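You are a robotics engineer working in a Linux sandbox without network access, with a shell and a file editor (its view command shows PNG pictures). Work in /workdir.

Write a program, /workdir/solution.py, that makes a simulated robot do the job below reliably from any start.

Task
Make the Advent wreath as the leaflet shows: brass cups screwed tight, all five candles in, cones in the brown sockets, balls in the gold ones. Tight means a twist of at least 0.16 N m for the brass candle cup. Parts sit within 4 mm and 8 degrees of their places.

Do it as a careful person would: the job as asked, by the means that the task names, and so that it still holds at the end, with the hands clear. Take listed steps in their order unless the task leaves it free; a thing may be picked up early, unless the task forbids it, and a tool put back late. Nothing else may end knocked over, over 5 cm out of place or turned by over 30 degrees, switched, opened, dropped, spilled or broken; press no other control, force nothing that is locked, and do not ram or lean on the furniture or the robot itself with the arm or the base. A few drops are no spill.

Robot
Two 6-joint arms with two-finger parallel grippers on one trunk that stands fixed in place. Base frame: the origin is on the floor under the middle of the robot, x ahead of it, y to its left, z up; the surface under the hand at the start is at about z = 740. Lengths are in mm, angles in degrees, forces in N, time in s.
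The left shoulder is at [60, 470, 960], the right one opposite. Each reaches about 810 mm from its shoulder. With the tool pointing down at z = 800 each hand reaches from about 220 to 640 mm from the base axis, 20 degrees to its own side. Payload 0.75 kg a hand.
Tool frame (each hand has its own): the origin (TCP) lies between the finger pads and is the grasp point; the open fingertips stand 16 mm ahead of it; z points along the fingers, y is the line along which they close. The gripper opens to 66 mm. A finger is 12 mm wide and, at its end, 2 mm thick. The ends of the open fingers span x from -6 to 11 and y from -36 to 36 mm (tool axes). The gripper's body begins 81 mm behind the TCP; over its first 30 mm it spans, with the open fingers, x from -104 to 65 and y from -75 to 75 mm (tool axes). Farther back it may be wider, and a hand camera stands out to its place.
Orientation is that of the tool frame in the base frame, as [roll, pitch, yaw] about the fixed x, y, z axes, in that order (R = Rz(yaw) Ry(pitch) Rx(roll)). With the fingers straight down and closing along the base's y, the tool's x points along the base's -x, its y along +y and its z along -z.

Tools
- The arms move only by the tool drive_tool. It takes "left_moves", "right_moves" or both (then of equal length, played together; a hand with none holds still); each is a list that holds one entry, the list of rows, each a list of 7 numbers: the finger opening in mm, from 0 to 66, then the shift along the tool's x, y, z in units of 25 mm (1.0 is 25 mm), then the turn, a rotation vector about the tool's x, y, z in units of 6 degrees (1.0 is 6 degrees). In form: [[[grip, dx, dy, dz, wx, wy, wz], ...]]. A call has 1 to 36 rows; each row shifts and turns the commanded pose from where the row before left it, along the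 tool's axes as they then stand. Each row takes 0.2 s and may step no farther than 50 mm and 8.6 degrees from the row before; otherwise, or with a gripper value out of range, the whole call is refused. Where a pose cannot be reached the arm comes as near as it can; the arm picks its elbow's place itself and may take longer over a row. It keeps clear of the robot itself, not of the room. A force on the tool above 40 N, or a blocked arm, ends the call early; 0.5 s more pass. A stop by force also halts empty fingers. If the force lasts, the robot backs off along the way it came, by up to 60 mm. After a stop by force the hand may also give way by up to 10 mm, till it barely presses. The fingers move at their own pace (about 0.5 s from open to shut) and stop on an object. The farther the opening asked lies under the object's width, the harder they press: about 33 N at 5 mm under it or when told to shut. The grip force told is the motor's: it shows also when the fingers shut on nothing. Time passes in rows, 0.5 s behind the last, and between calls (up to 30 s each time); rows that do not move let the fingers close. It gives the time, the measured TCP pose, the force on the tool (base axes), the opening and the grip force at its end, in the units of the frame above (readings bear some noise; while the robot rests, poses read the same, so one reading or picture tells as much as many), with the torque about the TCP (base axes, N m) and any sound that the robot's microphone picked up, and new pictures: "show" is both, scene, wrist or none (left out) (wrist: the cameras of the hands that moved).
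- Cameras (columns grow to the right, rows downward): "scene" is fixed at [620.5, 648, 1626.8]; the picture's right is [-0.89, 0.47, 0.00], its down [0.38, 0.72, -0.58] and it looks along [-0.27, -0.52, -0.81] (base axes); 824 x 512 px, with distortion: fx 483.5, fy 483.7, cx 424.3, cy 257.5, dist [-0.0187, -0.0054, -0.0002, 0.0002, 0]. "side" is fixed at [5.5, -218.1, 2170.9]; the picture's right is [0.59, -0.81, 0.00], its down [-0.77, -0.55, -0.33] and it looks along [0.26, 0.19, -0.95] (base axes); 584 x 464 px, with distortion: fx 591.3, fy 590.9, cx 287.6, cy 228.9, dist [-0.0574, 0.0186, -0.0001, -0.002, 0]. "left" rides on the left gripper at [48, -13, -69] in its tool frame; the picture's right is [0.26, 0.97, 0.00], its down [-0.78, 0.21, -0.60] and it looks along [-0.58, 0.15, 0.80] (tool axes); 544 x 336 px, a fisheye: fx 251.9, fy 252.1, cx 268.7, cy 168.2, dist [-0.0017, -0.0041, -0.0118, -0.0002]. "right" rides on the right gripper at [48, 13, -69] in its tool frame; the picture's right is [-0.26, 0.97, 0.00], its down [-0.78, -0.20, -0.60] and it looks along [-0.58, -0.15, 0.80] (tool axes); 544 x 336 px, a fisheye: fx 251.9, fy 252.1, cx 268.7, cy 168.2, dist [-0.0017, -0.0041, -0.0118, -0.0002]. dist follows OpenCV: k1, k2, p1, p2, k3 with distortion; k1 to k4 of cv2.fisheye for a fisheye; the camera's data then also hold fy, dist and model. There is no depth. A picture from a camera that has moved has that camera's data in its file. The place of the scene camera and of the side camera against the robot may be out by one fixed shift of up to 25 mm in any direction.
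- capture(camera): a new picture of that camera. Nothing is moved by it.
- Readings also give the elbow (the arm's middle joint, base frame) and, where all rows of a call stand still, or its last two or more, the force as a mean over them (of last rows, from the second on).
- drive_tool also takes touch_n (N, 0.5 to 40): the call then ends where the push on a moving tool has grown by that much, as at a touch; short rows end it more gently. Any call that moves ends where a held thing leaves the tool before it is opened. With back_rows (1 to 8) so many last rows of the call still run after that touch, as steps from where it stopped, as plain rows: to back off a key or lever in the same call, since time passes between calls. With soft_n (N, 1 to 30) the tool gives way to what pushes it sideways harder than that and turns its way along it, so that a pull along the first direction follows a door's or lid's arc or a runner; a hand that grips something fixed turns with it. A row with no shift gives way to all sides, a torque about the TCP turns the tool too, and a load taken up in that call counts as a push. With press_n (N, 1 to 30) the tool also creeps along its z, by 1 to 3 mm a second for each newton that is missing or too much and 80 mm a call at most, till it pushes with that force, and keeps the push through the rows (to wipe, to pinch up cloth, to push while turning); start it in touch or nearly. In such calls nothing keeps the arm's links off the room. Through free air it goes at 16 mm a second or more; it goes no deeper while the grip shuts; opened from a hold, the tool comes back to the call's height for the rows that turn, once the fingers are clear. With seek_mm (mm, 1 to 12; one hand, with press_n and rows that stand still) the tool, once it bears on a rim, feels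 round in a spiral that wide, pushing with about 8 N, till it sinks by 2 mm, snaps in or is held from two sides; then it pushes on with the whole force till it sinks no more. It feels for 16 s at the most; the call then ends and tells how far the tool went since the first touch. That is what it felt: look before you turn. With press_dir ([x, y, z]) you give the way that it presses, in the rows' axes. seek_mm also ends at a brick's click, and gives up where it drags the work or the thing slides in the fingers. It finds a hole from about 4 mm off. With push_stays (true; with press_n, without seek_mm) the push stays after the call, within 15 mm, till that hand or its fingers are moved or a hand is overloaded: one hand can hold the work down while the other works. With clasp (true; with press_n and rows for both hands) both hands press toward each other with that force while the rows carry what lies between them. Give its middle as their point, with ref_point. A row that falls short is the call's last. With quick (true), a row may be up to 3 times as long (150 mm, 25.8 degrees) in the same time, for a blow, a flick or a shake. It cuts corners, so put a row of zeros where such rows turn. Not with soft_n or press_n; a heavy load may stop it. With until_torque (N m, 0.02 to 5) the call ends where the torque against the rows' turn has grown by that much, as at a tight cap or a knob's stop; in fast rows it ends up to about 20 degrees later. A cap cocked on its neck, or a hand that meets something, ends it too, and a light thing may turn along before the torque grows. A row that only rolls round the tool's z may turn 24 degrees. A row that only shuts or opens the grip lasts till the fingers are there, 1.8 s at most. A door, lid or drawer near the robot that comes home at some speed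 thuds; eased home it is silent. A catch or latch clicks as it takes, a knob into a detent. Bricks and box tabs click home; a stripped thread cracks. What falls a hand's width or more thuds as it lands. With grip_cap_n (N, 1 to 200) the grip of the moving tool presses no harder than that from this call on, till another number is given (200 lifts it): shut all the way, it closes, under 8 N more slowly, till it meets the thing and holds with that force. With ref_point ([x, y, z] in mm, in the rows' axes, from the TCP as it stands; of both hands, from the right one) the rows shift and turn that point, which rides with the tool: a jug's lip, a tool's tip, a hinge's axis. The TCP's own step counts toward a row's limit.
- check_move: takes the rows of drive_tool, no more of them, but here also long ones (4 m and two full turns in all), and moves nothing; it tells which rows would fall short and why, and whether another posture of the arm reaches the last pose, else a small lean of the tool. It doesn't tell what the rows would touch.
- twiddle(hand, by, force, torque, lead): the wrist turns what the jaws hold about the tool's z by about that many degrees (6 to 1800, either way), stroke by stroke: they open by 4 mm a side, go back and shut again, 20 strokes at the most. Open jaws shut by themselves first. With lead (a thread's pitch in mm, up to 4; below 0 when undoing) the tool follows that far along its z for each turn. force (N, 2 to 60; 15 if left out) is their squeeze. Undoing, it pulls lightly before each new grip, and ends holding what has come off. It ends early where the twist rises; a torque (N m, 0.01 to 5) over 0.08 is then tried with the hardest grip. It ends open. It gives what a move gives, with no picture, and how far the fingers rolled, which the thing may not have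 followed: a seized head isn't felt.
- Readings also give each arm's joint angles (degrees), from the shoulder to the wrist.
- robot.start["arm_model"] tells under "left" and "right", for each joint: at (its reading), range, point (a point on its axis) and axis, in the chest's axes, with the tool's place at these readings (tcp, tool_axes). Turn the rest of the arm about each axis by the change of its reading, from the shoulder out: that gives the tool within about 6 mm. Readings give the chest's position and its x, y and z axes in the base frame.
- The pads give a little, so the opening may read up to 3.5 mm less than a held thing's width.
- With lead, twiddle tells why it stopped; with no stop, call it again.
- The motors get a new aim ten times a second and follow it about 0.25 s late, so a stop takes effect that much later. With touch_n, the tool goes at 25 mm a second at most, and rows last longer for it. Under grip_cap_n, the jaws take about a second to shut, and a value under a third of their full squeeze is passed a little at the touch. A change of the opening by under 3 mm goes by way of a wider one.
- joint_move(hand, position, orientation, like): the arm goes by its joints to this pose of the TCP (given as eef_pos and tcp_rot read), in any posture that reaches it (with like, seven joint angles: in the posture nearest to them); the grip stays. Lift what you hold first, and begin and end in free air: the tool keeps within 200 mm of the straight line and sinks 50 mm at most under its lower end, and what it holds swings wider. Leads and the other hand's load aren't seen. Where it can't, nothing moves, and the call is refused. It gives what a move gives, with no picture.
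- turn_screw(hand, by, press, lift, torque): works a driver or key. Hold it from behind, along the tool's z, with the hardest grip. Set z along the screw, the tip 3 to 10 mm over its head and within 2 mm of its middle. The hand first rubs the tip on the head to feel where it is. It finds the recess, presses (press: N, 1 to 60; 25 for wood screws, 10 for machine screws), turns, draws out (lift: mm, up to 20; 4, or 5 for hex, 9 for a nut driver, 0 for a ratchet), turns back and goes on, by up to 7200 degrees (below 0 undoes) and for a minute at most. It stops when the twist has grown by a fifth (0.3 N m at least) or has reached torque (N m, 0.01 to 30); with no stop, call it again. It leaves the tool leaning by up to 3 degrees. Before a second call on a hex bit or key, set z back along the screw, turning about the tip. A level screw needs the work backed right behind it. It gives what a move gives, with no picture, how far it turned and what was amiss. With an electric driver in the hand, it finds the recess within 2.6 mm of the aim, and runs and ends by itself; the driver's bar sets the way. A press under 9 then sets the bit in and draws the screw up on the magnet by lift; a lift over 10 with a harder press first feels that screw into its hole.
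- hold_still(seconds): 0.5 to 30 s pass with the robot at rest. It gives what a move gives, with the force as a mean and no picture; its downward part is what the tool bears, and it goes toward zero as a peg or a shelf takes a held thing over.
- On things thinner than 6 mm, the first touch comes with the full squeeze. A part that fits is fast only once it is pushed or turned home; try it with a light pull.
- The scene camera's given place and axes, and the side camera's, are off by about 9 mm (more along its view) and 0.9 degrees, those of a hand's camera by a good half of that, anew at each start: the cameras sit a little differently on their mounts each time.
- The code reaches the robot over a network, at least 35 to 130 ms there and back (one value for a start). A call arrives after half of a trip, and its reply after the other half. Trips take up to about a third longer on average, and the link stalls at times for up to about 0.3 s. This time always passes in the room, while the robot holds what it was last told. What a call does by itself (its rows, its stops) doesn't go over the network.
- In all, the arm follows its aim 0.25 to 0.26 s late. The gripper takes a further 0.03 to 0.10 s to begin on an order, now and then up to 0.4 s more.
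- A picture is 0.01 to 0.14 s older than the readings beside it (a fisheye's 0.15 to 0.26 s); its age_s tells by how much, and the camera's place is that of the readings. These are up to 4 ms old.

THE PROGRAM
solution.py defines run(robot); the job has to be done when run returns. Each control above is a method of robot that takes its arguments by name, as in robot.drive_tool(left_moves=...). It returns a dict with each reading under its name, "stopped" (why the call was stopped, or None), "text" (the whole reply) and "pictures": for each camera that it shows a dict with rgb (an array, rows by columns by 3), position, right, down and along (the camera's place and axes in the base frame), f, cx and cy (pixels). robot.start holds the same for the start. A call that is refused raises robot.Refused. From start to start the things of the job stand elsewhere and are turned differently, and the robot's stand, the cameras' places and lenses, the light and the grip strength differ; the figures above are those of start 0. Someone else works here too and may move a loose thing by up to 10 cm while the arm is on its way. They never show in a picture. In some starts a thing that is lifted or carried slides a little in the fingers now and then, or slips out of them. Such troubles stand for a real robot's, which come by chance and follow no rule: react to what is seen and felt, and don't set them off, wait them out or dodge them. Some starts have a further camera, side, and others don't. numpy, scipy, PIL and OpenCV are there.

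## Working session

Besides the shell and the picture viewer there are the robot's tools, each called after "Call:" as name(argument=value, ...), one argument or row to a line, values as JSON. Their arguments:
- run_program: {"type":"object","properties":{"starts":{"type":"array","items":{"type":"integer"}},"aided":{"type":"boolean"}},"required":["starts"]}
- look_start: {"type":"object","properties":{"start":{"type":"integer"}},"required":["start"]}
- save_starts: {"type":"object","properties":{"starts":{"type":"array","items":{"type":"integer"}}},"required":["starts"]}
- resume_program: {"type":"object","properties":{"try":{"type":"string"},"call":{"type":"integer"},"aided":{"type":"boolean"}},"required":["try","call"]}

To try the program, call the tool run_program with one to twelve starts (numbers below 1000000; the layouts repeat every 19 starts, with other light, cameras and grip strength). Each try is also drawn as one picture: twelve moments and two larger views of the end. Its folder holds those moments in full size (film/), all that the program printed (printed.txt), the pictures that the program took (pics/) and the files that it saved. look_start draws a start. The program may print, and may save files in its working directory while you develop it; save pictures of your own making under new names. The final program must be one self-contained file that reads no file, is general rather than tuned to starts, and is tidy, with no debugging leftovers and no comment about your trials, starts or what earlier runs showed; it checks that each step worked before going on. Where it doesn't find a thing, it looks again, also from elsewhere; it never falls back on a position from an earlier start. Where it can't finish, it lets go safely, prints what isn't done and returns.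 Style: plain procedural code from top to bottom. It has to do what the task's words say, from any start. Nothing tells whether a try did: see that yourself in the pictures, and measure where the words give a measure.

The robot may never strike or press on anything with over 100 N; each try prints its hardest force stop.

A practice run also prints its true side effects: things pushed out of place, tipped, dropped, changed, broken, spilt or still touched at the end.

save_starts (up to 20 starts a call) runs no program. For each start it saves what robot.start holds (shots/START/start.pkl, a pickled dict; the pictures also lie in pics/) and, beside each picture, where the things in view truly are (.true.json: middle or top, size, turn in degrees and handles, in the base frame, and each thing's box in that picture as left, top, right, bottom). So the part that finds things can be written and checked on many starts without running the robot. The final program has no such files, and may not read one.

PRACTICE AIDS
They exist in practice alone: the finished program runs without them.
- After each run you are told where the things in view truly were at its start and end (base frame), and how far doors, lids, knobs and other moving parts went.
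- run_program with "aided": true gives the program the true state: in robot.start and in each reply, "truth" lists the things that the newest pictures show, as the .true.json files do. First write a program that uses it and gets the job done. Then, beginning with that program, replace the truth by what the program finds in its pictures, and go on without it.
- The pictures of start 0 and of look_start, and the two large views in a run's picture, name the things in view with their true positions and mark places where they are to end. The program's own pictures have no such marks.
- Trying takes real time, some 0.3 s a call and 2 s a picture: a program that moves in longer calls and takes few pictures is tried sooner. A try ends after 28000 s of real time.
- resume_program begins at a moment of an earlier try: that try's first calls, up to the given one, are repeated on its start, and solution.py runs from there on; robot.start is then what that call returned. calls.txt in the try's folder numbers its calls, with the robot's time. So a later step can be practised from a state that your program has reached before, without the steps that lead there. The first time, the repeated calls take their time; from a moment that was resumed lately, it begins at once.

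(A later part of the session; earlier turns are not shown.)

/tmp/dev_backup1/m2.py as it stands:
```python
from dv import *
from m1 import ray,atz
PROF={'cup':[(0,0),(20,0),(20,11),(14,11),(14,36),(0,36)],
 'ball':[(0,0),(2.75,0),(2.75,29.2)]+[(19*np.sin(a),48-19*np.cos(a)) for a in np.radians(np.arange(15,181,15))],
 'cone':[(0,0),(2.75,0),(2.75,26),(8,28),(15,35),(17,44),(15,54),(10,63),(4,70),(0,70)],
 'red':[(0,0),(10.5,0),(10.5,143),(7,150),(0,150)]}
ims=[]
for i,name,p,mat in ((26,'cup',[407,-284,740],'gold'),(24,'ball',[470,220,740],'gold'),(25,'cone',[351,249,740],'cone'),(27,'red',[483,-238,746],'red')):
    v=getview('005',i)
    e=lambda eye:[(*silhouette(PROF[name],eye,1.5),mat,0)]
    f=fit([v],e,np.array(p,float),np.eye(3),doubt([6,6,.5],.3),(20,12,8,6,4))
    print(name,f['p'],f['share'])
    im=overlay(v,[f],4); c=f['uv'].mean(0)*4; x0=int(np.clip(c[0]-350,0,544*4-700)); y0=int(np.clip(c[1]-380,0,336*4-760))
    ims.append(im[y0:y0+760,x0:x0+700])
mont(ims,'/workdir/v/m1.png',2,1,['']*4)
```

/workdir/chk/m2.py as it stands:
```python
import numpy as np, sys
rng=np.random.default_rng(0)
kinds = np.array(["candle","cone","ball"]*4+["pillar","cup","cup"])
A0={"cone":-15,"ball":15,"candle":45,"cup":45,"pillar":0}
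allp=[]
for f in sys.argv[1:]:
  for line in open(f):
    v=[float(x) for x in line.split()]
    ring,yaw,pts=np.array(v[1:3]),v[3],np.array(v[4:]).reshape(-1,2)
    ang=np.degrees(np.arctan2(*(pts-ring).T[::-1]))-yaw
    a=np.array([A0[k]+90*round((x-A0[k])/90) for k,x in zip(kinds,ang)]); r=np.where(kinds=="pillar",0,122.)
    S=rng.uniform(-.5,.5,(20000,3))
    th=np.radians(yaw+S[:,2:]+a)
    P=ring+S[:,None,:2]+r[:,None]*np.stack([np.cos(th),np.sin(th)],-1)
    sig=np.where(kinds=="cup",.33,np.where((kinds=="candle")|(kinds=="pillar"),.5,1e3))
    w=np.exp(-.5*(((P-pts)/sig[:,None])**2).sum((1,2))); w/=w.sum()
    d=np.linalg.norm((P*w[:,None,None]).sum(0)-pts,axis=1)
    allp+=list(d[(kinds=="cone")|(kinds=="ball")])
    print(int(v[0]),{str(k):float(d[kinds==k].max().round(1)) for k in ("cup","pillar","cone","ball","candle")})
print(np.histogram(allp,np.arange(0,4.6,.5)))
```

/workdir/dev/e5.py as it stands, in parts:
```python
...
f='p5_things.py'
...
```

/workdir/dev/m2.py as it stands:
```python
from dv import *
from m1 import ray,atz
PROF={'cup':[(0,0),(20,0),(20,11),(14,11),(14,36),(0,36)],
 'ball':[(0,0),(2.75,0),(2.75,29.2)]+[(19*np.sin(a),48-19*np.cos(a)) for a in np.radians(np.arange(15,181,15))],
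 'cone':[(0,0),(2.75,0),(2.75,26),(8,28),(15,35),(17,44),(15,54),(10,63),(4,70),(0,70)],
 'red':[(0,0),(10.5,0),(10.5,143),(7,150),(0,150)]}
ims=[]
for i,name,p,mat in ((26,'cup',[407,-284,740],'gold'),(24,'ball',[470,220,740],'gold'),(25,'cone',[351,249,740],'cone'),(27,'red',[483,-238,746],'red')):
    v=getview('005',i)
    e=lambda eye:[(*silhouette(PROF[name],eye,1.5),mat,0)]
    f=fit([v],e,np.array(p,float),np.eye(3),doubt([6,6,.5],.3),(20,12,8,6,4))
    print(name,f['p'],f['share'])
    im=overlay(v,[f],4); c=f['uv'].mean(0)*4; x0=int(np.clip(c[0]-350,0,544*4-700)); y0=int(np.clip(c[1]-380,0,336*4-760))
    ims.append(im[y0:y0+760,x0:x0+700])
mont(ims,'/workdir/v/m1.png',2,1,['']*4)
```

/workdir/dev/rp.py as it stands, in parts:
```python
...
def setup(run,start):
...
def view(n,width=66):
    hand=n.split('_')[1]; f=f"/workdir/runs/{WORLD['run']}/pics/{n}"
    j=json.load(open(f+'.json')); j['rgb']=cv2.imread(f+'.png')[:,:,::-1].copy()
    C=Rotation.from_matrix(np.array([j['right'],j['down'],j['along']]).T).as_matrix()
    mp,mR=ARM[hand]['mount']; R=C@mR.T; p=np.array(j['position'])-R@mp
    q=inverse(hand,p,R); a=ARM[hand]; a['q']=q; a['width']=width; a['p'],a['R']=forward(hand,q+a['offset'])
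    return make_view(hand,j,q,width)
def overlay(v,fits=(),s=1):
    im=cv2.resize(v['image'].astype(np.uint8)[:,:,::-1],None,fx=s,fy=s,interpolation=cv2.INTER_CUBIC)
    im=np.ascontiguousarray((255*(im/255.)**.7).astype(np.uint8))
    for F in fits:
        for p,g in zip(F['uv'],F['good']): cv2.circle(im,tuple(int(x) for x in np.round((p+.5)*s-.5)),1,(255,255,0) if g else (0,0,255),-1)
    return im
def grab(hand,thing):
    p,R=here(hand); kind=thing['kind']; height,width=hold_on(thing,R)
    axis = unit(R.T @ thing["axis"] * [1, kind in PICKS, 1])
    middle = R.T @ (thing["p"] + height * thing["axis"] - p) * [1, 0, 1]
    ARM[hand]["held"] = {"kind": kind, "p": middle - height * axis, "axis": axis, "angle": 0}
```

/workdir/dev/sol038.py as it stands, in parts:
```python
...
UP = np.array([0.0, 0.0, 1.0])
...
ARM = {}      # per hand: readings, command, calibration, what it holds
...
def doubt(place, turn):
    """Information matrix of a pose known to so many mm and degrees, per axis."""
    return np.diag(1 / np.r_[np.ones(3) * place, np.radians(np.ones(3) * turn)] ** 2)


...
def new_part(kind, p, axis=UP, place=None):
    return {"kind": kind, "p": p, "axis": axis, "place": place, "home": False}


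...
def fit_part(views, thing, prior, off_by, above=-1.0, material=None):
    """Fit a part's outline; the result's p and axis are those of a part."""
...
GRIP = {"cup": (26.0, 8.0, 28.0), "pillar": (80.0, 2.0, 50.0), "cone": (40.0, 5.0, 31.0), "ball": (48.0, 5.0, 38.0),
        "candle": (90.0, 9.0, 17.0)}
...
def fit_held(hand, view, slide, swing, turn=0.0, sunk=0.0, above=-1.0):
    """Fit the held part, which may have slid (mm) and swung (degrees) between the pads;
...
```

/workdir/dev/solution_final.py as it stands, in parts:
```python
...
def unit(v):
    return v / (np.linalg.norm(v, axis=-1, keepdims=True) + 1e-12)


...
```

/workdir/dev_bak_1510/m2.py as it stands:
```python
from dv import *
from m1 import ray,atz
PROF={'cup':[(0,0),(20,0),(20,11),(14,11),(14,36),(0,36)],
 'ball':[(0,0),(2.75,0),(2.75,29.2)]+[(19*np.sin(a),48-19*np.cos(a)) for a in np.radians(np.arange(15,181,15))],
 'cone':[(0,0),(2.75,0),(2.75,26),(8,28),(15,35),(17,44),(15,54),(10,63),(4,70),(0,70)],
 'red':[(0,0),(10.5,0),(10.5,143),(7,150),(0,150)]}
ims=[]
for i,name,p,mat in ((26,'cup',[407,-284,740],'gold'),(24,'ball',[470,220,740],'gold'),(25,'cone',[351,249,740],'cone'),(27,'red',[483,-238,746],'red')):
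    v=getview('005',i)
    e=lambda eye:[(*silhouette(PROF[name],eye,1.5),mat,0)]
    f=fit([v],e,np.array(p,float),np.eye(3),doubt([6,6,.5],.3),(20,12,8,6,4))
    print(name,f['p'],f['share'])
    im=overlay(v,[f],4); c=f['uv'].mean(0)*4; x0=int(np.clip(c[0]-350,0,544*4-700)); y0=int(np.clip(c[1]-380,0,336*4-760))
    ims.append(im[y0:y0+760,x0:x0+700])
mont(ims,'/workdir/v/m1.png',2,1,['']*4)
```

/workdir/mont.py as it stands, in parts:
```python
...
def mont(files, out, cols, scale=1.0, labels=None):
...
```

```bash
cd /workdir; cat > chk/r40.txt <<'E'
420 428 -72 -74 369 -179 552 -68 324 -135 321 -14 426 52 492 -175 536 -130 430 -194 365 33 486 36 308 -74 531 -7 428 -72 369 -179 321 -13
432 412 -56 -79 344 -157 422 66 301 -108 311 13 291 -47 466 -166 514 -124 532 -66 522 -3 481 45 405 -176 359 52 412 -55 513 -124 481 45
433 380 -45 -90 466 41 263 -16 411 -162 294 -132 411 73 262 -78 466 -131 498 -77 500 -14 293 42 350 -163 348 71 379 -45 293 41 294 -131
434 434 -60 -77 370 -164 430 -182 490 -166 330 4 556 -64 327 -119 537 -124 312 -56 542 -2 498 44 438 62 377 47 434 -59 538 -124 498 44
435 449 -52 -80 379 -152 459 69 400 57 350 18 573 -62 501 -165 549 -123 438 -173 339 -104 520 48 326 -41 562 -1 450 -52 549 -123 350 18
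436 419 -62 -78 353 -165 415 -184 311 -118 316 4 425 60 364 46 522 -127 297 -56 475 -170 484 41 541 -70 529 -6 419 -61 522 -127 316 4
437 397 13 178 307 -70 360 -102 516 40 480 -76 436 130 280 -15 314 103 513 -23 372 132 486 96 282 49 425 -105 398 13 480 -76 314 103
438 381 -8 -87 299 -98 407 111 266 -46 471 -89 357 -129 421 -124 290 74 501 -34 343 108 463 83 262 18 499 28 381 -7 291 74 472 -89
439 436 -65 -73 378 -172 557 -61 333 -131 328 -7 432 57 500 -168 543 -122 439 -187 372 37 493 42 314 -69 539 -2 435 -65 378 -172 328 -7
440 433 -63 -75 493 43 432 -187 371 43 371 -169 312 -64 494 -168 326 -2 433 58 539 -2 538 -124 555 -65 327 -125 433 -62 372 -169 327 -2
441 411 -56 -78 345 -158 533 -61 304 -113 309 10 406 -179 356 53 514 -122 417 66 467 -164 478 47 290 -48 520 0 411 -56 477 47 514 -122
442 407 -97 -77 342 -200 530 -100 299 -152 304 -32 403 -220 464 -203 509 -162 411 23 515 -40 472 6 284 -90 352 11 407 -97 472 6 304 -32
E
python3 chk/m2.py chk/r40.txt; cd dev; cat > r25.py <<'E'
from rp import *
import sol038 as O
np.set_printoptions(precision=1,suppress=True,linewidth=200)
NEW=S.part_edges; OLD=O.part_edges
ims=[];lab=[]
pics=setup('040_start432',432); hand='right'; kind='ball'
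def st(G=None):
    h=ARM[hand]['held']
    if G is not None: R=v['tool'][1]; h={'axis':R.T@G['axis'],'p':R.T@(G['p']-v['tool'][0])}
    return f"p {h['p']} mid {h['p']+48*h['axis']} swing {np.degrees(np.arctan2(-h['axis'][0],-h['axis'][2])):.1f} lean {np.degrees(np.arcsin(h['axis'][1])):.1f}"
v=view('1025_right',52); p,R=v['tool']
t=new_part(kind,p+(3+GRIP[kind][1])*R[:,2]-GRIP[kind][0]*UP); f=fit_part([v],t,doubt([4,4,3],0.7),4,24.0)
grab(hand,dict(t,p=f['p'],axis=f['axis'])); ARM[hand]['held']['p']-=[0,0,3]; print(st())
ims.append(overlay(v,[f],3)[50:700,550:1100]); lab.append('1025')
for n in (1031,1034,1037,1044):
    v=view(f'{n}_right',34)
    for E in (OLD,NEW):
        S.part_edges=E
        for a in ((1.5,3.0),(7,10)):
            o=fit_held(hand,v,*a); print(n,a,o['whole'],[(int(o['good'][o['label']==l].sum()),int((o['label']==l).sum())) for l in range(3)],st(o))
    ims.append(overlay(v,[o],3)[50:700,550:1100]); lab.append(str(n))
    if n==1034: ims.append(cv2.cvtColor(cv2.resize((v['maps']['stem']*255).astype(np.uint8),None,fx=3,fy=3),cv2.COLOR_GRAY2BGR)[50:700,550:1100]); lab.append('map')
mont(ims,'/workdir/v/m1.png',3,0.85,lab)
E
python3 r25.py
```

```text
420 {'cup': 0.4, 'pillar': 0.2, 'cone': 2.3, 'ball': 1.7, 'candle': 1.1}
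432 {'cup': 0.3, 'pillar': 0.8, 'cone': 2.4, 'ball': 2.1, 'candle': 0.8}
433 {'cup': 0.5, 'pillar': 0.7, 'cone': 2.7, 'ball': 2.7, 'candle': 0.9}
434 {'cup': 0.3, 'pillar': 0.8, 'cone': 0.6, 'ball': 2.2, 'candle': 0.8}
435 {'cup': 0.3, 'pillar': 0.7, 'cone': 2.6, 'ball': 2.2, 'candle': 0.7}
436 {'cup': 0.4, 'pillar': 0.7, 'cone': 2.9, 'ball': 1.9, 'candle': 0.6}
437 {'cup': 0.3, 'pillar': 1.0, 'cone': 3.0, 'ball': 2.3, 'candle': 0.6}
438 {'cup': 0.5, 'pillar': 0.6, 'cone': 2.5, 'ball': 2.7, 'candle': 0.8}
439 {'cup': 0.2, 'pillar': 0.7, 'cone': 0.6, 'ball': 2.3, 'candle': 0.8}
440 {'cup': 0.4, 'pillar': 1.0, 'cone': 2.4, 'ball': 0.9, 'candle': 0.9}
441 {'cup': 0.4, 'pillar': 0.3, 'cone': 2.0, 'ball': 1.9, 'candle': 0.7}
442 {'cup': 0.3, 'pillar': 0.1, 'cone': 2.4, 'ball': 2.1, 'candle': 1.0}
(array([18, 23, 11, 19, 19,  5,  1,  0,  0]), array([0. , 0.5, 1. , 1.5, 2. , 2.5, 3. , 3.5, 4. , 4.5]))
misfit 0.5390183444862963
p [15.9 -0.2 50. ] mid [-0.3  0.   4.9] swing 19.7 lean 0.2
1031 (1.5, 3.0) False [(56, 77), (56, 60), (4, 14)] p [15.6 -1.  50.7] mid [ 0.1 -0.2  5.3] swing 18.8 lean 1.0
1031 (7, 10) False [(57, 80), (55, 58), (4, 14)] p [15.1 -1.1 50.8] mid [ 0.2 -0.2  5.1] swing 18.1 lean 1.1
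1031 (1.5, 3.0) False [(56, 77), (60, 68), (0, 6)] p [15.6 -1.  50.7] mid [ 0.1 -0.2  5.3] swing 18.8 lean 1.0
1031 (7, 10) False [(57, 80), (59, 66), (0, 6)] p [15.1 -1.1 50.8] mid [ 0.2 -0.2  5.1] swing 18.1 lean 1.1
1034 (1.5, 3.0) True [(72, 82), (58, 58), (9, 14)] p [14.5 -1.4 51.8] mid [-0.4 -0.5  6.2] swing 18.1 lean 1.0
1034 (7, 10) False [(67, 77), (62, 62), (8, 14)] p [15.7 -1.  51.5] mid [-0.5 -0.6  6.3] swing 19.6 lean 0.5
1034 (1.5, 3.0) False [(72, 82), (66, 66), (1, 6)] p [14.5 -1.4 51.8] mid [-0.4 -0.5  6.2] swing 18.1 lean 1.0
1034 (7, 10) False [(67, 77), (68, 68), (2, 8)] p [15.7 -1.  51.5] mid [-0.5 -0.6  6.3] swing 19.6 lean 0.5
1037 (1.5, 3.0) True [(68, 82), (57, 58), (9, 14)] p [14.3 -1.5 52. ] mid [-0.6 -0.5  6.3] swing 18.0 lean 1.2
1037 (7, 10) False [(66, 77), (62, 62), (7, 14)] p [15.1 -1.3 51.9] mid [-0.7 -0.6  6.5] swing 19.2 lean 0.9
1037 (1.5, 3.0) False [(68, 82), (65, 66), (1, 6)] p [14.3 -1.5 52. ] mid [-0.6 -0.5  6.3] swing 18.0 lean 1.2
1037 (7, 10) False [(66, 77), (68, 68), (1, 8)] p [15.1 -1.3 51.9] mid [-0.7 -0.6  6.5] swing 19.2 lean 0.9
1044 (1.5, 3.0) True [(78, 81), (64, 64), (14, 14)] p [17.6 -0.8 50.3] mid [ 0.2 -0.2  5.6] swing 21.3 lean 0.8
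1044 (7, 10) True [(76, 79), (64, 64), (14, 14)] p [17.6 -0.8 50.3] mid [ 0.1 -0.2  5.6] swing 21.4 lean 0.8
1044 (1.5, 3.0) True [(78, 81), (70, 70), (8, 8)] p [17.6 -0.8 50.3] mid [ 0.2 -0.2  5.6] swing 21.3 lean 0.8
1044 (7, 10) True [(76, 79), (70, 70), (8, 8)] p [17.6 -0.8 50.3] mid [ 0.1 -0.2  5.6] swing 21.4 lean 0.8
```

View /workdir/v/m1.png

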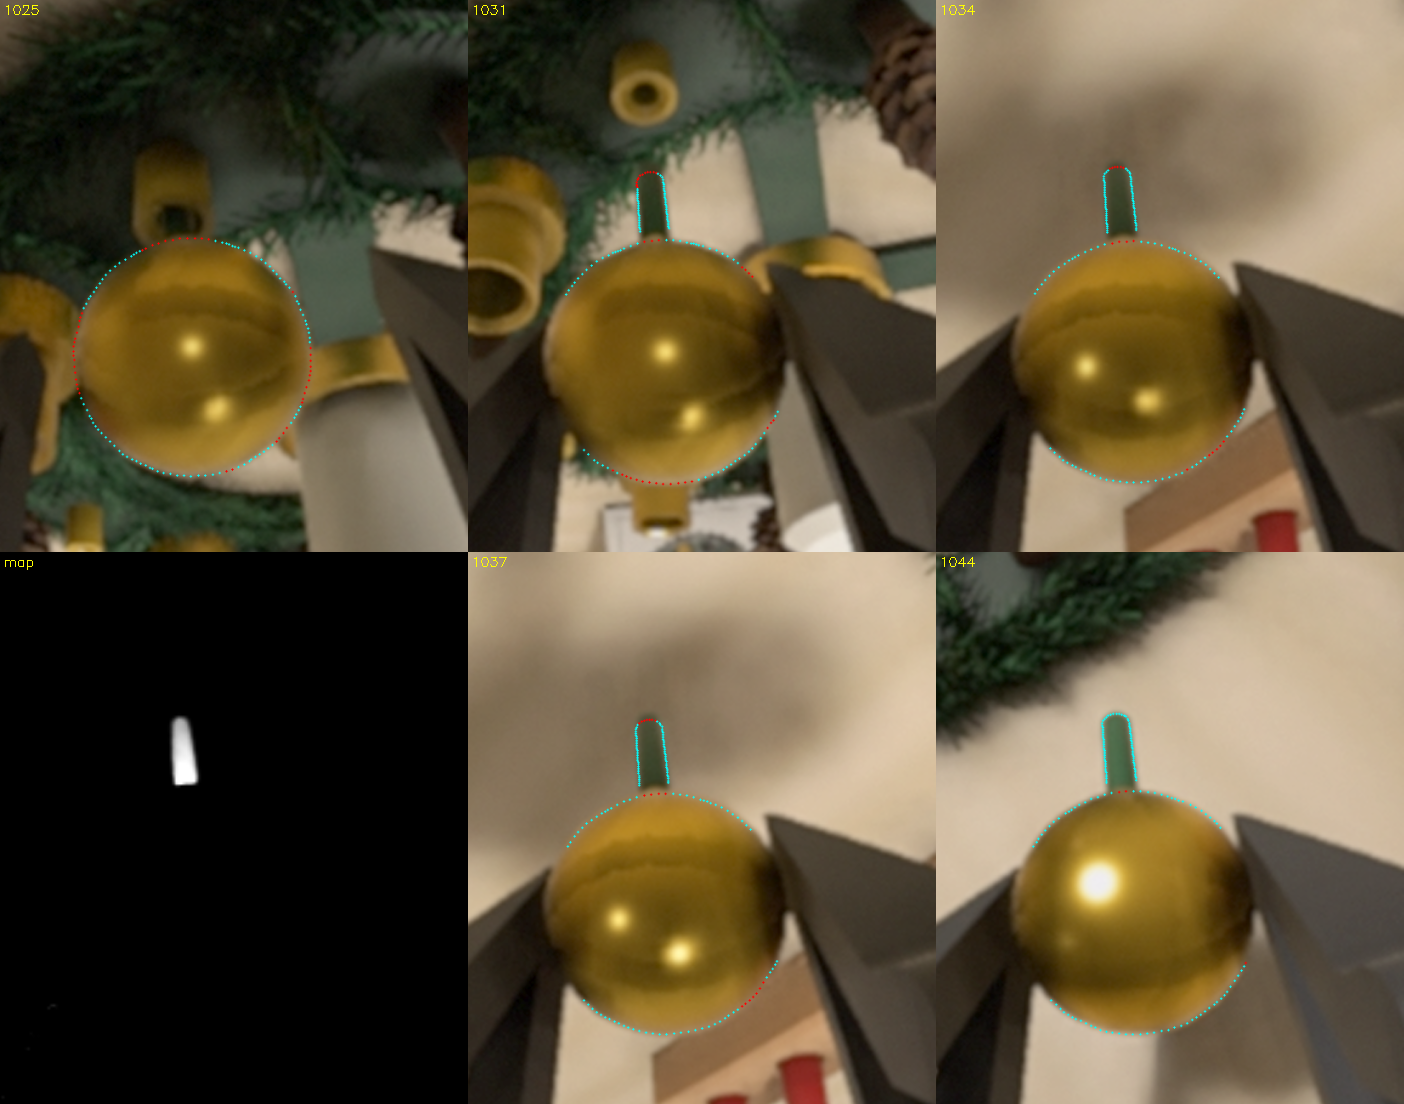

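```bash
cd /workdir/dev; cat > r26.py <<'E'
exec(open('r25.py').read().split("for n in (1031")[0])
for n in (1034,1037,1044):
    v=view(f'{n}_right',34)
    for a in ((3,8,-4),(3,8,4),(3,8,8),(3,8,12),(1.5,3,4),(1.5,3,8),(1.5,1,3),(1.5,1,6),(1.5,1,-3),(1.5,1,-6)):
        o=fit_held(hand,v,*a); print(n,a,o['whole'],o['count'],[(int(o['good'][o['label']==l].sum()),int((o['label']==l).sum())) for l in range(3)],st(o))
E
python3 r26.py
```

```text
misfit 0.5390183444862963
p [15.9 -0.2 50. ] mid [-0.3  0.   4.9] swing 19.7 lean 0.2
1034 (3, 8, -4) False 126 [(69, 86), (57, 60), (0, 6)] p [11.9 -2.  52.5] mid [-0.4 -0.5  6.1] swing 14.9 lean 1.8
1034 (3, 8, 4) True 132 [(69, 76), (55, 70), (8, 8)] p [17.  -0.6 50.9] mid [-0.4 -0.5  6.2] swing 21.3 lean 0.0
1034 (3, 8, 8) True 132 [(71, 77), (54, 70), (7, 8)] p [17.1 -0.5 50.9] mid [-0.4 -0.6  6.2] swing 21.4 lean -0.0
1034 (3, 8, 12) True 129 [(69, 78), (53, 70), (7, 8)] p [17.2 -0.5 50.9] mid [-0.5 -0.6  6.3] swing 21.5 lean -0.1
1034 (1.5, 3, 4) True 129 [(69, 76), (53, 70), (7, 8)] p [17.2 -0.4 50.8] mid [-0.4 -0.5  6.2] swing 21.5 lean -0.1
1034 (1.5, 3, 8) False 98 [(66, 77), (32, 80), (0, 8)] p [21.9 -0.4 48.6] mid [-0.4 -0.4  6.1] swing 27.7 lean -0.1
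1034 (1.5, 1, 3) True 129 [(69, 78), (53, 70), (7, 8)] p [17.3 -0.4 50.8] mid [-0.5 -0.5  6.2] swing 21.8 lean -0.1
1034 (1.5, 1, 6) False 104 [(69, 79), (35, 76), (0, 8)] p [20.5 -0.6 49.3] mid [-0.4 -0.4  6. ] swing 25.7 lean 0.2
1034 (1.5, 1, -3) False 137 [(75, 82), (62, 64), (0, 6)] p [13.3 -1.6 52.3] mid [-0.5 -0.7  6.3] swing 16.7 lean 1.1
1034 (1.5, 1, -6) False 123 [(68, 77), (55, 56), (0, 6)] p [11.3 -2.1 52.7] mid [-0.4 -0.6  6.1] swing 14.1 lean 1.8
1037 (3, 8, -4) False 125 [(67, 81), (58, 60), (0, 6)] p [12.3 -2.  52.6] mid [-0.6 -0.5  6.3] swing 15.6 lean 1.7
1037 (3, 8, 4) True 132 [(67, 77), (57, 70), (8, 8)] p [17.  -0.7 51.1] mid [-0.6 -0.5  6.4] swing 21.6 lean 0.2
1037 (3, 8, 8) True 131 [(67, 77), (56, 70), (8, 8)] p [17.1 -0.7 51.1] mid [-0.6 -0.5  6.4] swing 21.7 lean 0.2
1037 (3, 8, 12) True 131 [(68, 79), (55, 70), (8, 8)] p [17.1 -0.6 51. ] mid [-0.6 -0.5  6.5] swing 21.7 lean 0.1
1037 (1.5, 3, 4) True 124 [(61, 77), (55, 70), (8, 8)] p [17.2 -0.6 50.9] mid [-0.6 -0.5  6.3] swing 21.7 lean 0.1
1037 (1.5, 3, 8) False 100 [(66, 79), (34, 78), (0, 8)] p [21.5 -0.5 48.9] mid [-0.5 -0.4  6.2] swing 27.3 lean 0.1
1037 (1.5, 1, 3) True 125 [(62, 77), (55, 70), (8, 8)] p [17.3 -0.6 50.9] mid [-0.6 -0.5  6.3] swing 21.9 lean 0.1
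1037 (1.5, 1, 6) False 104 [(65, 79), (39, 76), (0, 8)] p [20.3 -0.7 49.4] mid [-0.5 -0.4  6.2] swing 25.7 lean 0.3
1037 (1.5, 1, -3) False 131 [(68, 81), (62, 64), (1, 6)] p [13.3 -1.6 52.3] mid [-0.6 -0.6  6.3] swing 16.8 lean 1.3
1037 (1.5, 1, -6) False 118 [(64, 76), (54, 58), (0, 6)] p [11.2 -2.1 52.8] mid [-0.5 -0.6  6.3] swing 14.2 lean 1.8
1044 (3, 8, -4) True 154 [(78, 81), (68, 68), (8, 8)] p [17.6 -0.8 50.3] mid [ 0.2 -0.2  5.6] swing 21.4 lean 0.8
1044 (3, 8, 4) True 154 [(76, 79), (70, 70), (8, 8)] p [17.6 -0.8 50.3] mid [ 0.1 -0.2  5.6] swing 21.4 lean 0.8
1044 (3, 8, 8) True 154 [(76, 79), (70, 70), (8, 8)] p [17.7 -0.8 50.3] mid [ 0.1 -0.2  5.6] swing 21.4 lean 0.8
1044 (3, 8, 12) True 161 [(81, 84), (72, 74), (8, 8)] p [17.6 -0.8 50.4] mid [ 0.1 -0.2  5.7] swing 21.4 lean 0.8
1044 (1.5, 3, 4) True 154 [(76, 79), (70, 70), (8, 8)] p [17.7 -0.8 50.3] mid [ 0.1 -0.2  5.6] swing 21.4 lean 0.7
1044 (1.5, 3, 8) False 144 [(82, 84), (62, 76), (0, 8)] p [20.7 -0.1 49.1] mid [ 0.1 -0.2  5.8] swing 25.5 lean -0.1
1044 (1.5, 1, 3) True 154 [(76, 79), (70, 70), (8, 8)] p [17.8 -0.8 50.3] mid [ 0.1 -0.2  5.7] swing 21.7 lean 0.7
1044 (1.5, 1, 6) False 141 [(79, 82), (62, 76), (0, 8)] p [20.7 -0.1 49.1] mid [ 0.1 -0.2  5.7] swing 25.4 lean -0.1
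1044 (1.5, 1, -3) False 141 [(78, 80), (63, 66), (0, 6)] p [14.8 -1.4 51.2] mid [ 0.3 -0.2  5.5] swing 17.7 lean 1.5
1044 (1.5, 1, -6) False 128 [(75, 77), (53, 56), (0, 6)] p [12.1 -1.9 52.1] mid [ 0.2 -0.3  5.6] swing 14.4 lean 1.9
```

```bash
cd /workdir/dev; cat > r27.py <<'E'
exec(open('r25.py').read().split("for n in (1031")[0])
for n in (1034,1037):
  v=view(f'{n}_right',35); A=B=0; res=[]
  for sw in (15,17,19,20,21,23,25):
    for lean in (-2,0,2):
        ax=unit(np.array([-np.sin(np.radians(sw)),np.radians(lean),-np.cos(np.radians(sw))])); ARM[hand]['held']={'kind':kind,'axis':ax,'p':np.array([0,0,5.])-48*ax,'angle':20}
        base=[fit_held(hand,v,1.5,3),fit_held(hand,v,7,10)]+[fit_held(hand,v,3,8,t) for t in (-12,12,-24,24)]
        more=[fit_held(hand,v,3,8,t) for t in (-5,5)]
        a=any(f['whole'] for f in base); b=a or any(f['whole'] for f in more); A+=a;B+=b
        best=max(base+more,key=lambda f:(f['whole'],f['count'])); res.append(f"{sw}/{lean}:{int(a)}{int(b)}:{st(best).split('swing ')[1].split()[0]}")
  print(n,A,B,*res)
E
python3 r27.py; grep -n -A9 "^def inspect_held" p7_skills.py;  grep -n -A9 "^def find_rest" p7_skills.py; grep -n -B18 -A3 "if len(spots) < 4" p6_plan.py
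```

```text
misfit 0.5390183444862963
p [15.9 -0.2 50. ] mid [-0.3  0.   4.9] swing 19.7 lean 0.2
1034 16 20 15/-2:11:21.4 15/0:11:21.4 15/2:11:21.4 17/-2:11:21.4 17/0:11:21.0 17/2:11:21.4 19/-2:00:18.2 19/0:11:21.5 19/2:11:21.1 20/-2:01:21.4 20/0:01:21.4 20/2:01:21.2 21/-2:11:21.4 21/0:11:21.4 21/2:01:21.3 23/-2:11:20.7 23/0:11:20.9 23/2:11:20.8 25/-2:11:21.1 25/0:11:21.1 25/2:11:21.0
1037 19 21 15/-2:11:21.6 15/0:11:21.6 15/2:11:21.6 17/-2:11:21.7 17/0:11:21.3 17/2:11:21.6 19/-2:11:21.7 19/0:11:21.6 19/2:11:21.1 20/-2:01:21.6 20/0:11:21.6 20/2:11:21.5 21/-2:11:21.6 21/0:11:21.6 21/2:01:21.6 23/-2:11:20.8 23/0:11:21.3 23/2:11:20.9 25/-2:11:21.5 25/0:11:21.5 25/2:11:21.8
231:def inspect_held(hand):
232-    """Measure a held pick over the bare table, where its dark stem shows."""
233-    for _ in range(2):
234-        goal = find_rest(hand, [0, 70])
235-        travel(hand, *holding(hand, goal["p"] + 35 * UP, choose_landing(hand, goal)[1], goal["axis"]))
236-        if measure_held(hand, look(hand), over_table=True):
237-            return
238-    raise Trouble("the stem of the held %s does not show" % goal["kind"])
239-
240-
222:def find_rest(hand, tilts):
223-    """Where and how to leave the held part on the bare table, at the first of these tilts that can be had."""
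224-    goals = rests(hand, ARM[hand]["held"]["kind"], tilts)
225-    for goal in goals + [dict(goal, p=goal["p"] + 10 * UP) for goal in goals]:
226-        if (choose_landing(hand, goal) or [0])[0] > 4:
227-            return goal
228-    raise Trouble("there is no room on the table")
229-
230-
231-def inspect_held(hand):
270-    route = best_route([parts[place]] if place in parts else loose(kind), [place], spare)
271-    if route or place in parts:
272-        return route
273-    stages = [k for k in usable(kind) if best_route([part_at(kind, k)], [place], spare) and best_route(loose(kind), [k])]
274-    return best_route([parts[k] for k in stages if k in parts], [place], spare) or best_route(loose(kind), stages)
275-
276-
277-def clear_spots(hand, room, ignore=()):
278-    """A few points of the bare table within a hand's easy reach; those with this much room and near the ring first."""
279-    X, Y = np.meshgrid(np.arange(240.0, 620, 20), np.arange(-560.0, 561, 20))
280-    points = np.stack([X.ravel(), Y.ravel(), np.full(X.size, TABLE)], -1)
281-    points = points[np.abs(np.linalg.norm((points - shoulder(hand))[:, :2], axis=1) - 420) < 140]
282-    cylinders, from_ring = posts(ignore), np.linalg.norm(points - WORLD["ring"][0], axis=1)
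283-    gaps = np.min([(cdist(points[:, :2], cylinders[:, :2]) - cylinders[:, 2]).min(1), from_ring - RING_RADIUS,
284-                   points[:, 0] - PLATFORM_EDGE, points[:, 1] - WORLD["wall"], leaflet_distance(points)]
285-                  + [box_distance(name, points)[0] for name in WORLD["boxes"]], 0)
286-    spots = []
287-    for i in np.argsort(0.05 * from_ring - np.minimum(gaps, room)):
288:        if len(spots) < 4 and gaps[i] > room / 2 and all(np.linalg.norm(points[i] - s) > 70 for s in spots):
289-            spots.append(points[i])
290-    return spots
291-
```

```bash
cd /workdir; cmp solution.py solution_040.py && echo same; wc -l solution.py; grep -n "(-12, 12, -24, 24, -36, 36)" -r dev/*.py solution.py; grep -n "def inspect_held" -A45 dev/p7_skills.py
```

```text
same
2240 solution.py
dev/core.py:1627:        fits += [fit_held(hand, view, 3.0, 8.0, turn) for turn in (-12, 12, -24, 24, -36, 36)]
dev/e11.py:35:        fits += [fit_held(hand, view, 3.0, 8.0, turn) for turn in (-12, 12, -24, 24, -36, 36)]
dev/e7.py:38:        fits += [fit_held(hand, view, 3.0, 8.0, turn) for turn in (-12, 12, -24, 24, -36, 36)]
dev/p7_skills.py:83:        fits += [fit_held(hand, view, 3.0, 8.0, turn) for turn in (-12, 12, -24, 24, -36, 36)]
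dev/sol032.py:1612:        fits += [fit_held(hand, view, 3.0, 8.0, turn) for turn in (-12, 12, -24, 24, -36, 36)]
dev/sol038.py:1634:        fits += [fit_held(hand, view, 3.0, 8.0, turn) for turn in (-12, 12, -24, 24, -36, 36)]
dev/solution_final.py:1635:        fits += [fit_held(hand, view, 3.0, 8.0, turn) for turn in (-12, 12, -24, 24, -36, 36)]
solution.py:1635:        fits += [fit_held(hand, view, 3.0, 8.0, turn) for turn in (-12, 12, -24, 24, -36, 36)]
231:def inspect_held(hand):
232-    """Measure a held pick over the bare table, where its dark stem shows."""
233-    for _ in range(2):
234-        goal = find_rest(hand, [0, 70])
235-        travel(hand, *holding(hand, goal["p"] + 35 * UP, choose_landing(hand, goal)[1], goal["axis"]))
236-        if measure_held(hand, look(hand), over_table=True):
237-            return
238-    raise Trouble("the stem of the held %s does not show" % goal["kind"])
239-
240-
241-def choose_place(hand, wanted):
242-    """The wanted place or, if the held part cannot be brought there, another free one; with the tool's attitude."""
243-    kind = ARM[hand]["held"]["kind"]
244-    for place in sorted(set(usable(kind)) - set(mounted(kind)), key=lambda k: k != wanted):
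245-        landing = choose_landing(hand, part_at(kind, place))
246-        if landing:
247-            return place, landing[1]
248-        WORLD["fell short"].append((hand, ARM[hand]["held"]["angle"], place))
249-    raise Trouble("the %s cannot be brought to a place" % kind)
250-
251-
252-def viewpoint(hand, place, R):
253-    """A pose near a place from which the camera sees the ring past the held part."""
254-    held, back = ARM[hand]["held"], unit(R[:, 0] * [1, 1, 0])
255-    above = spot(place, MOUTH[held["kind"]] + 26)
256-    pose, cup = holding(hand, above, R), held["kind"] == "cup"
257-    aside = holding(hand, above + (4 * UP - 25 * back if cup else 45 * UP + 70 * back), R)
258-    DEBUG('   landmarks', landmarks(hand, place, pose), landmarks(hand, place, aside))
259-    if cup or landmarks(hand, place, pose) < 1.3:
260-        return pose if merit(hand, [aside], clearance_gauge(hand, 30, held=held)) is None else aside
261-    return pose
262-
263-
264-def line_up(hand, place):
265-    """Bring the held part upright just above a place; returns the place and its mouth."""
266-    kind, inspected = ARM[hand]["held"]["kind"], False
267-    for _ in range(4):
268-        place, R = choose_place(hand, place)
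269-        travel(hand, *viewpoint(hand, place, R))
270-        view = look(hand)
271-        if watch_held(hand, view) and kind in PICKS and not inspected:
272-            inspect_held(hand)
273-            inspected = True
274-        elif see_ring(view):
275-            mouth = mouth_in(view, kind, place)
276-            p, R = holding(hand, mouth + 20 * UP, R)
```

```bash
cd /workdir; grep -n "def measure_held" -A70 dev/p7_skills.py
```

```text
77:def measure_held(hand, view, over_table=False):
78-    """See how the part lies in the fingers; returns whether all of it, with its stem, was made out."""
79-    pick, fits = ARM[hand]["held"]["kind"] in PICKS, [fit_held(hand, view, 1.5, 3.0)]
80-    if over_table or not pick:
81-        fits.append(fit_sunk(hand, view, fit_held(hand, view, 7.0, 10.0)))
82-    if over_table and not fits[0]["whole"]:
83-        fits += [fit_held(hand, view, 3.0, 8.0, turn) for turn in (-12, 12, -24, 24, -36, 36)]
84-    other = max(fits, key=lambda f: (f["whole"], f["count"]))
85-    found = other if other["whole"] > fits[0]["whole"] or clearly_better(other, fits[0]) else fits[0]
86-    before = ARM[hand]["held"]["p"]
87-    if found["whole"]:
88-        take_held(hand, view, found)
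89-    held = ARM[hand]['held']; DEBUG(hand, 'held', held['kind'], view, found, [f['count'] * (1 if f['whole'] else -1) for f in fits], 'SLID' * (found is not fits[0]), before, held['p'], held['axis'], ARM[hand]['width'])
90-    return found["whole"]
91-
92-
93-def watch_held(hand, view):
94-    """Over the ring, where a pick's stem hardly shows: follow a slide of the held part; returns whether it has moved."""
95-    kind = ARM[hand]["held"]["kind"]
96-    if kind == "candle":
97-        return not measure_held(hand, view)
98-    still, slid, swung = (fit_held(hand, view, *freedom) for freedom in ((0.1, 0.15), (7.0, 0.15), (7.0, 10.0)))
99-    found = fit_sunk(hand, view, swung if kind not in PICKS and clearly_better(swung, slid) else slid)
100-    before = ARM[hand]["held"]["p"]
101-    if clearly_better(found, still):
102-        take_held(hand, view, found)
103-    held = ARM[hand]['held']; DEBUG(hand, 'held', held['kind'], view, found if clearly_better(found, still) else still, [f['count'] for f in (still, slid, swung)], 'SLID' * clearly_better(found, still), before, held['p'], held['axis'], ARM[hand]['width'])
104-    return clearly_better(found, still) or (swung["whole"] and clearly_better(swung, still))
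105-
106-
107-def lacks_wick(view, pillar):
108-    """Whether this picture shows the upper end of a standing pillar, and no wick on it."""
109-    top = pillar["p"] + SHAPE["pillar"][-1][1] * pillar["axis"]
110-    if not standing(pillar) or unit(view["c"] - top)[2] < 0.6:
111-        return False
112-    X, Y = np.meshgrid(*[np.arange(-12, 12.1, 0.5)] * 2)
113-    light = np.log(sample(view["image"], project(view, top + np.stack([X, Y, 0 * X], -1))).mean(2) + 12)
114-    thin_and_dark = cv2.morphologyEx(cv2.GaussianBlur(light, (0, 0), 0.8), cv2.MORPH_BLACKHAT, np.ones((7, 7), np.uint8))
115-    DEBUG('   wick', thin_and_dark[8:-8, 8:-8].max())
116-    return thin_and_dark[8:-8, 8:-8].max() < 0.07
117-
118-
119-def hover_over(hand, thing, R):
120-    """Bring the open fingers near a part and see just where it is."""
121-    park(OTHER[hand])
122-    travel(hand, hover_point(thing, R), R, opening(hand, thing, reachable(hand, grip_point(thing, R), R)))
123-    locate(hand, thing, 7)
124-
125-
126-def close_in(hand, thing, R):
127-    """Bring the open fingers round a part, aiming by the hand's camera."""
128-    if np.linalg.norm(hover_point(thing, R) - ARM[hand]["p"]) > 5:
129-        move(hand, hover_point(thing, R), R, step=15)
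130-    move(hand, grip_point(thing, R) - 3 * R[:, 2], R, step=15)
131-    locate(hand, thing, 2.5)
132-    if np.linalg.norm(grip_point(thing, R) - ARM[hand]["p"]) > 14:
133-        raise Trouble("the fingers did not get round a %s" % thing["kind"])
134-    settle(hand, np.zeros(3), grip_point(thing, R), across=1.2, height=2.0)
135-
136-
137-def pick_up(hand, thing, angle, skew=False):
138-    """Grip and lift a part; returns False if it proves to be turned otherwise than thought, which needs another plan."""
139-    arm, kind = ARM[hand], thing["kind"]
140-    DEBUG('pick', hand, kind, thing['p'], thing['axis'], thing['place'], angle)
141-    R, expected = choose_grasp(hand, thing, angle, skew=skew)[1], thing["axis"]
142-    hover_over(hand, thing, R)
143-    if kind == "pillar" and lacks_wick(arm["view"], thing):
144-        thing.update(p=thing["p"] + SHAPE[kind][-1][1] * thing["axis"], axis=-thing["axis"], place=None)
145-    if thing["axis"] @ expected < np.cos(np.radians(10)):
146-        thing["surprises"] = thing.get("surprises", 0) + 1
147-        if thing["surprises"] < 4:
```

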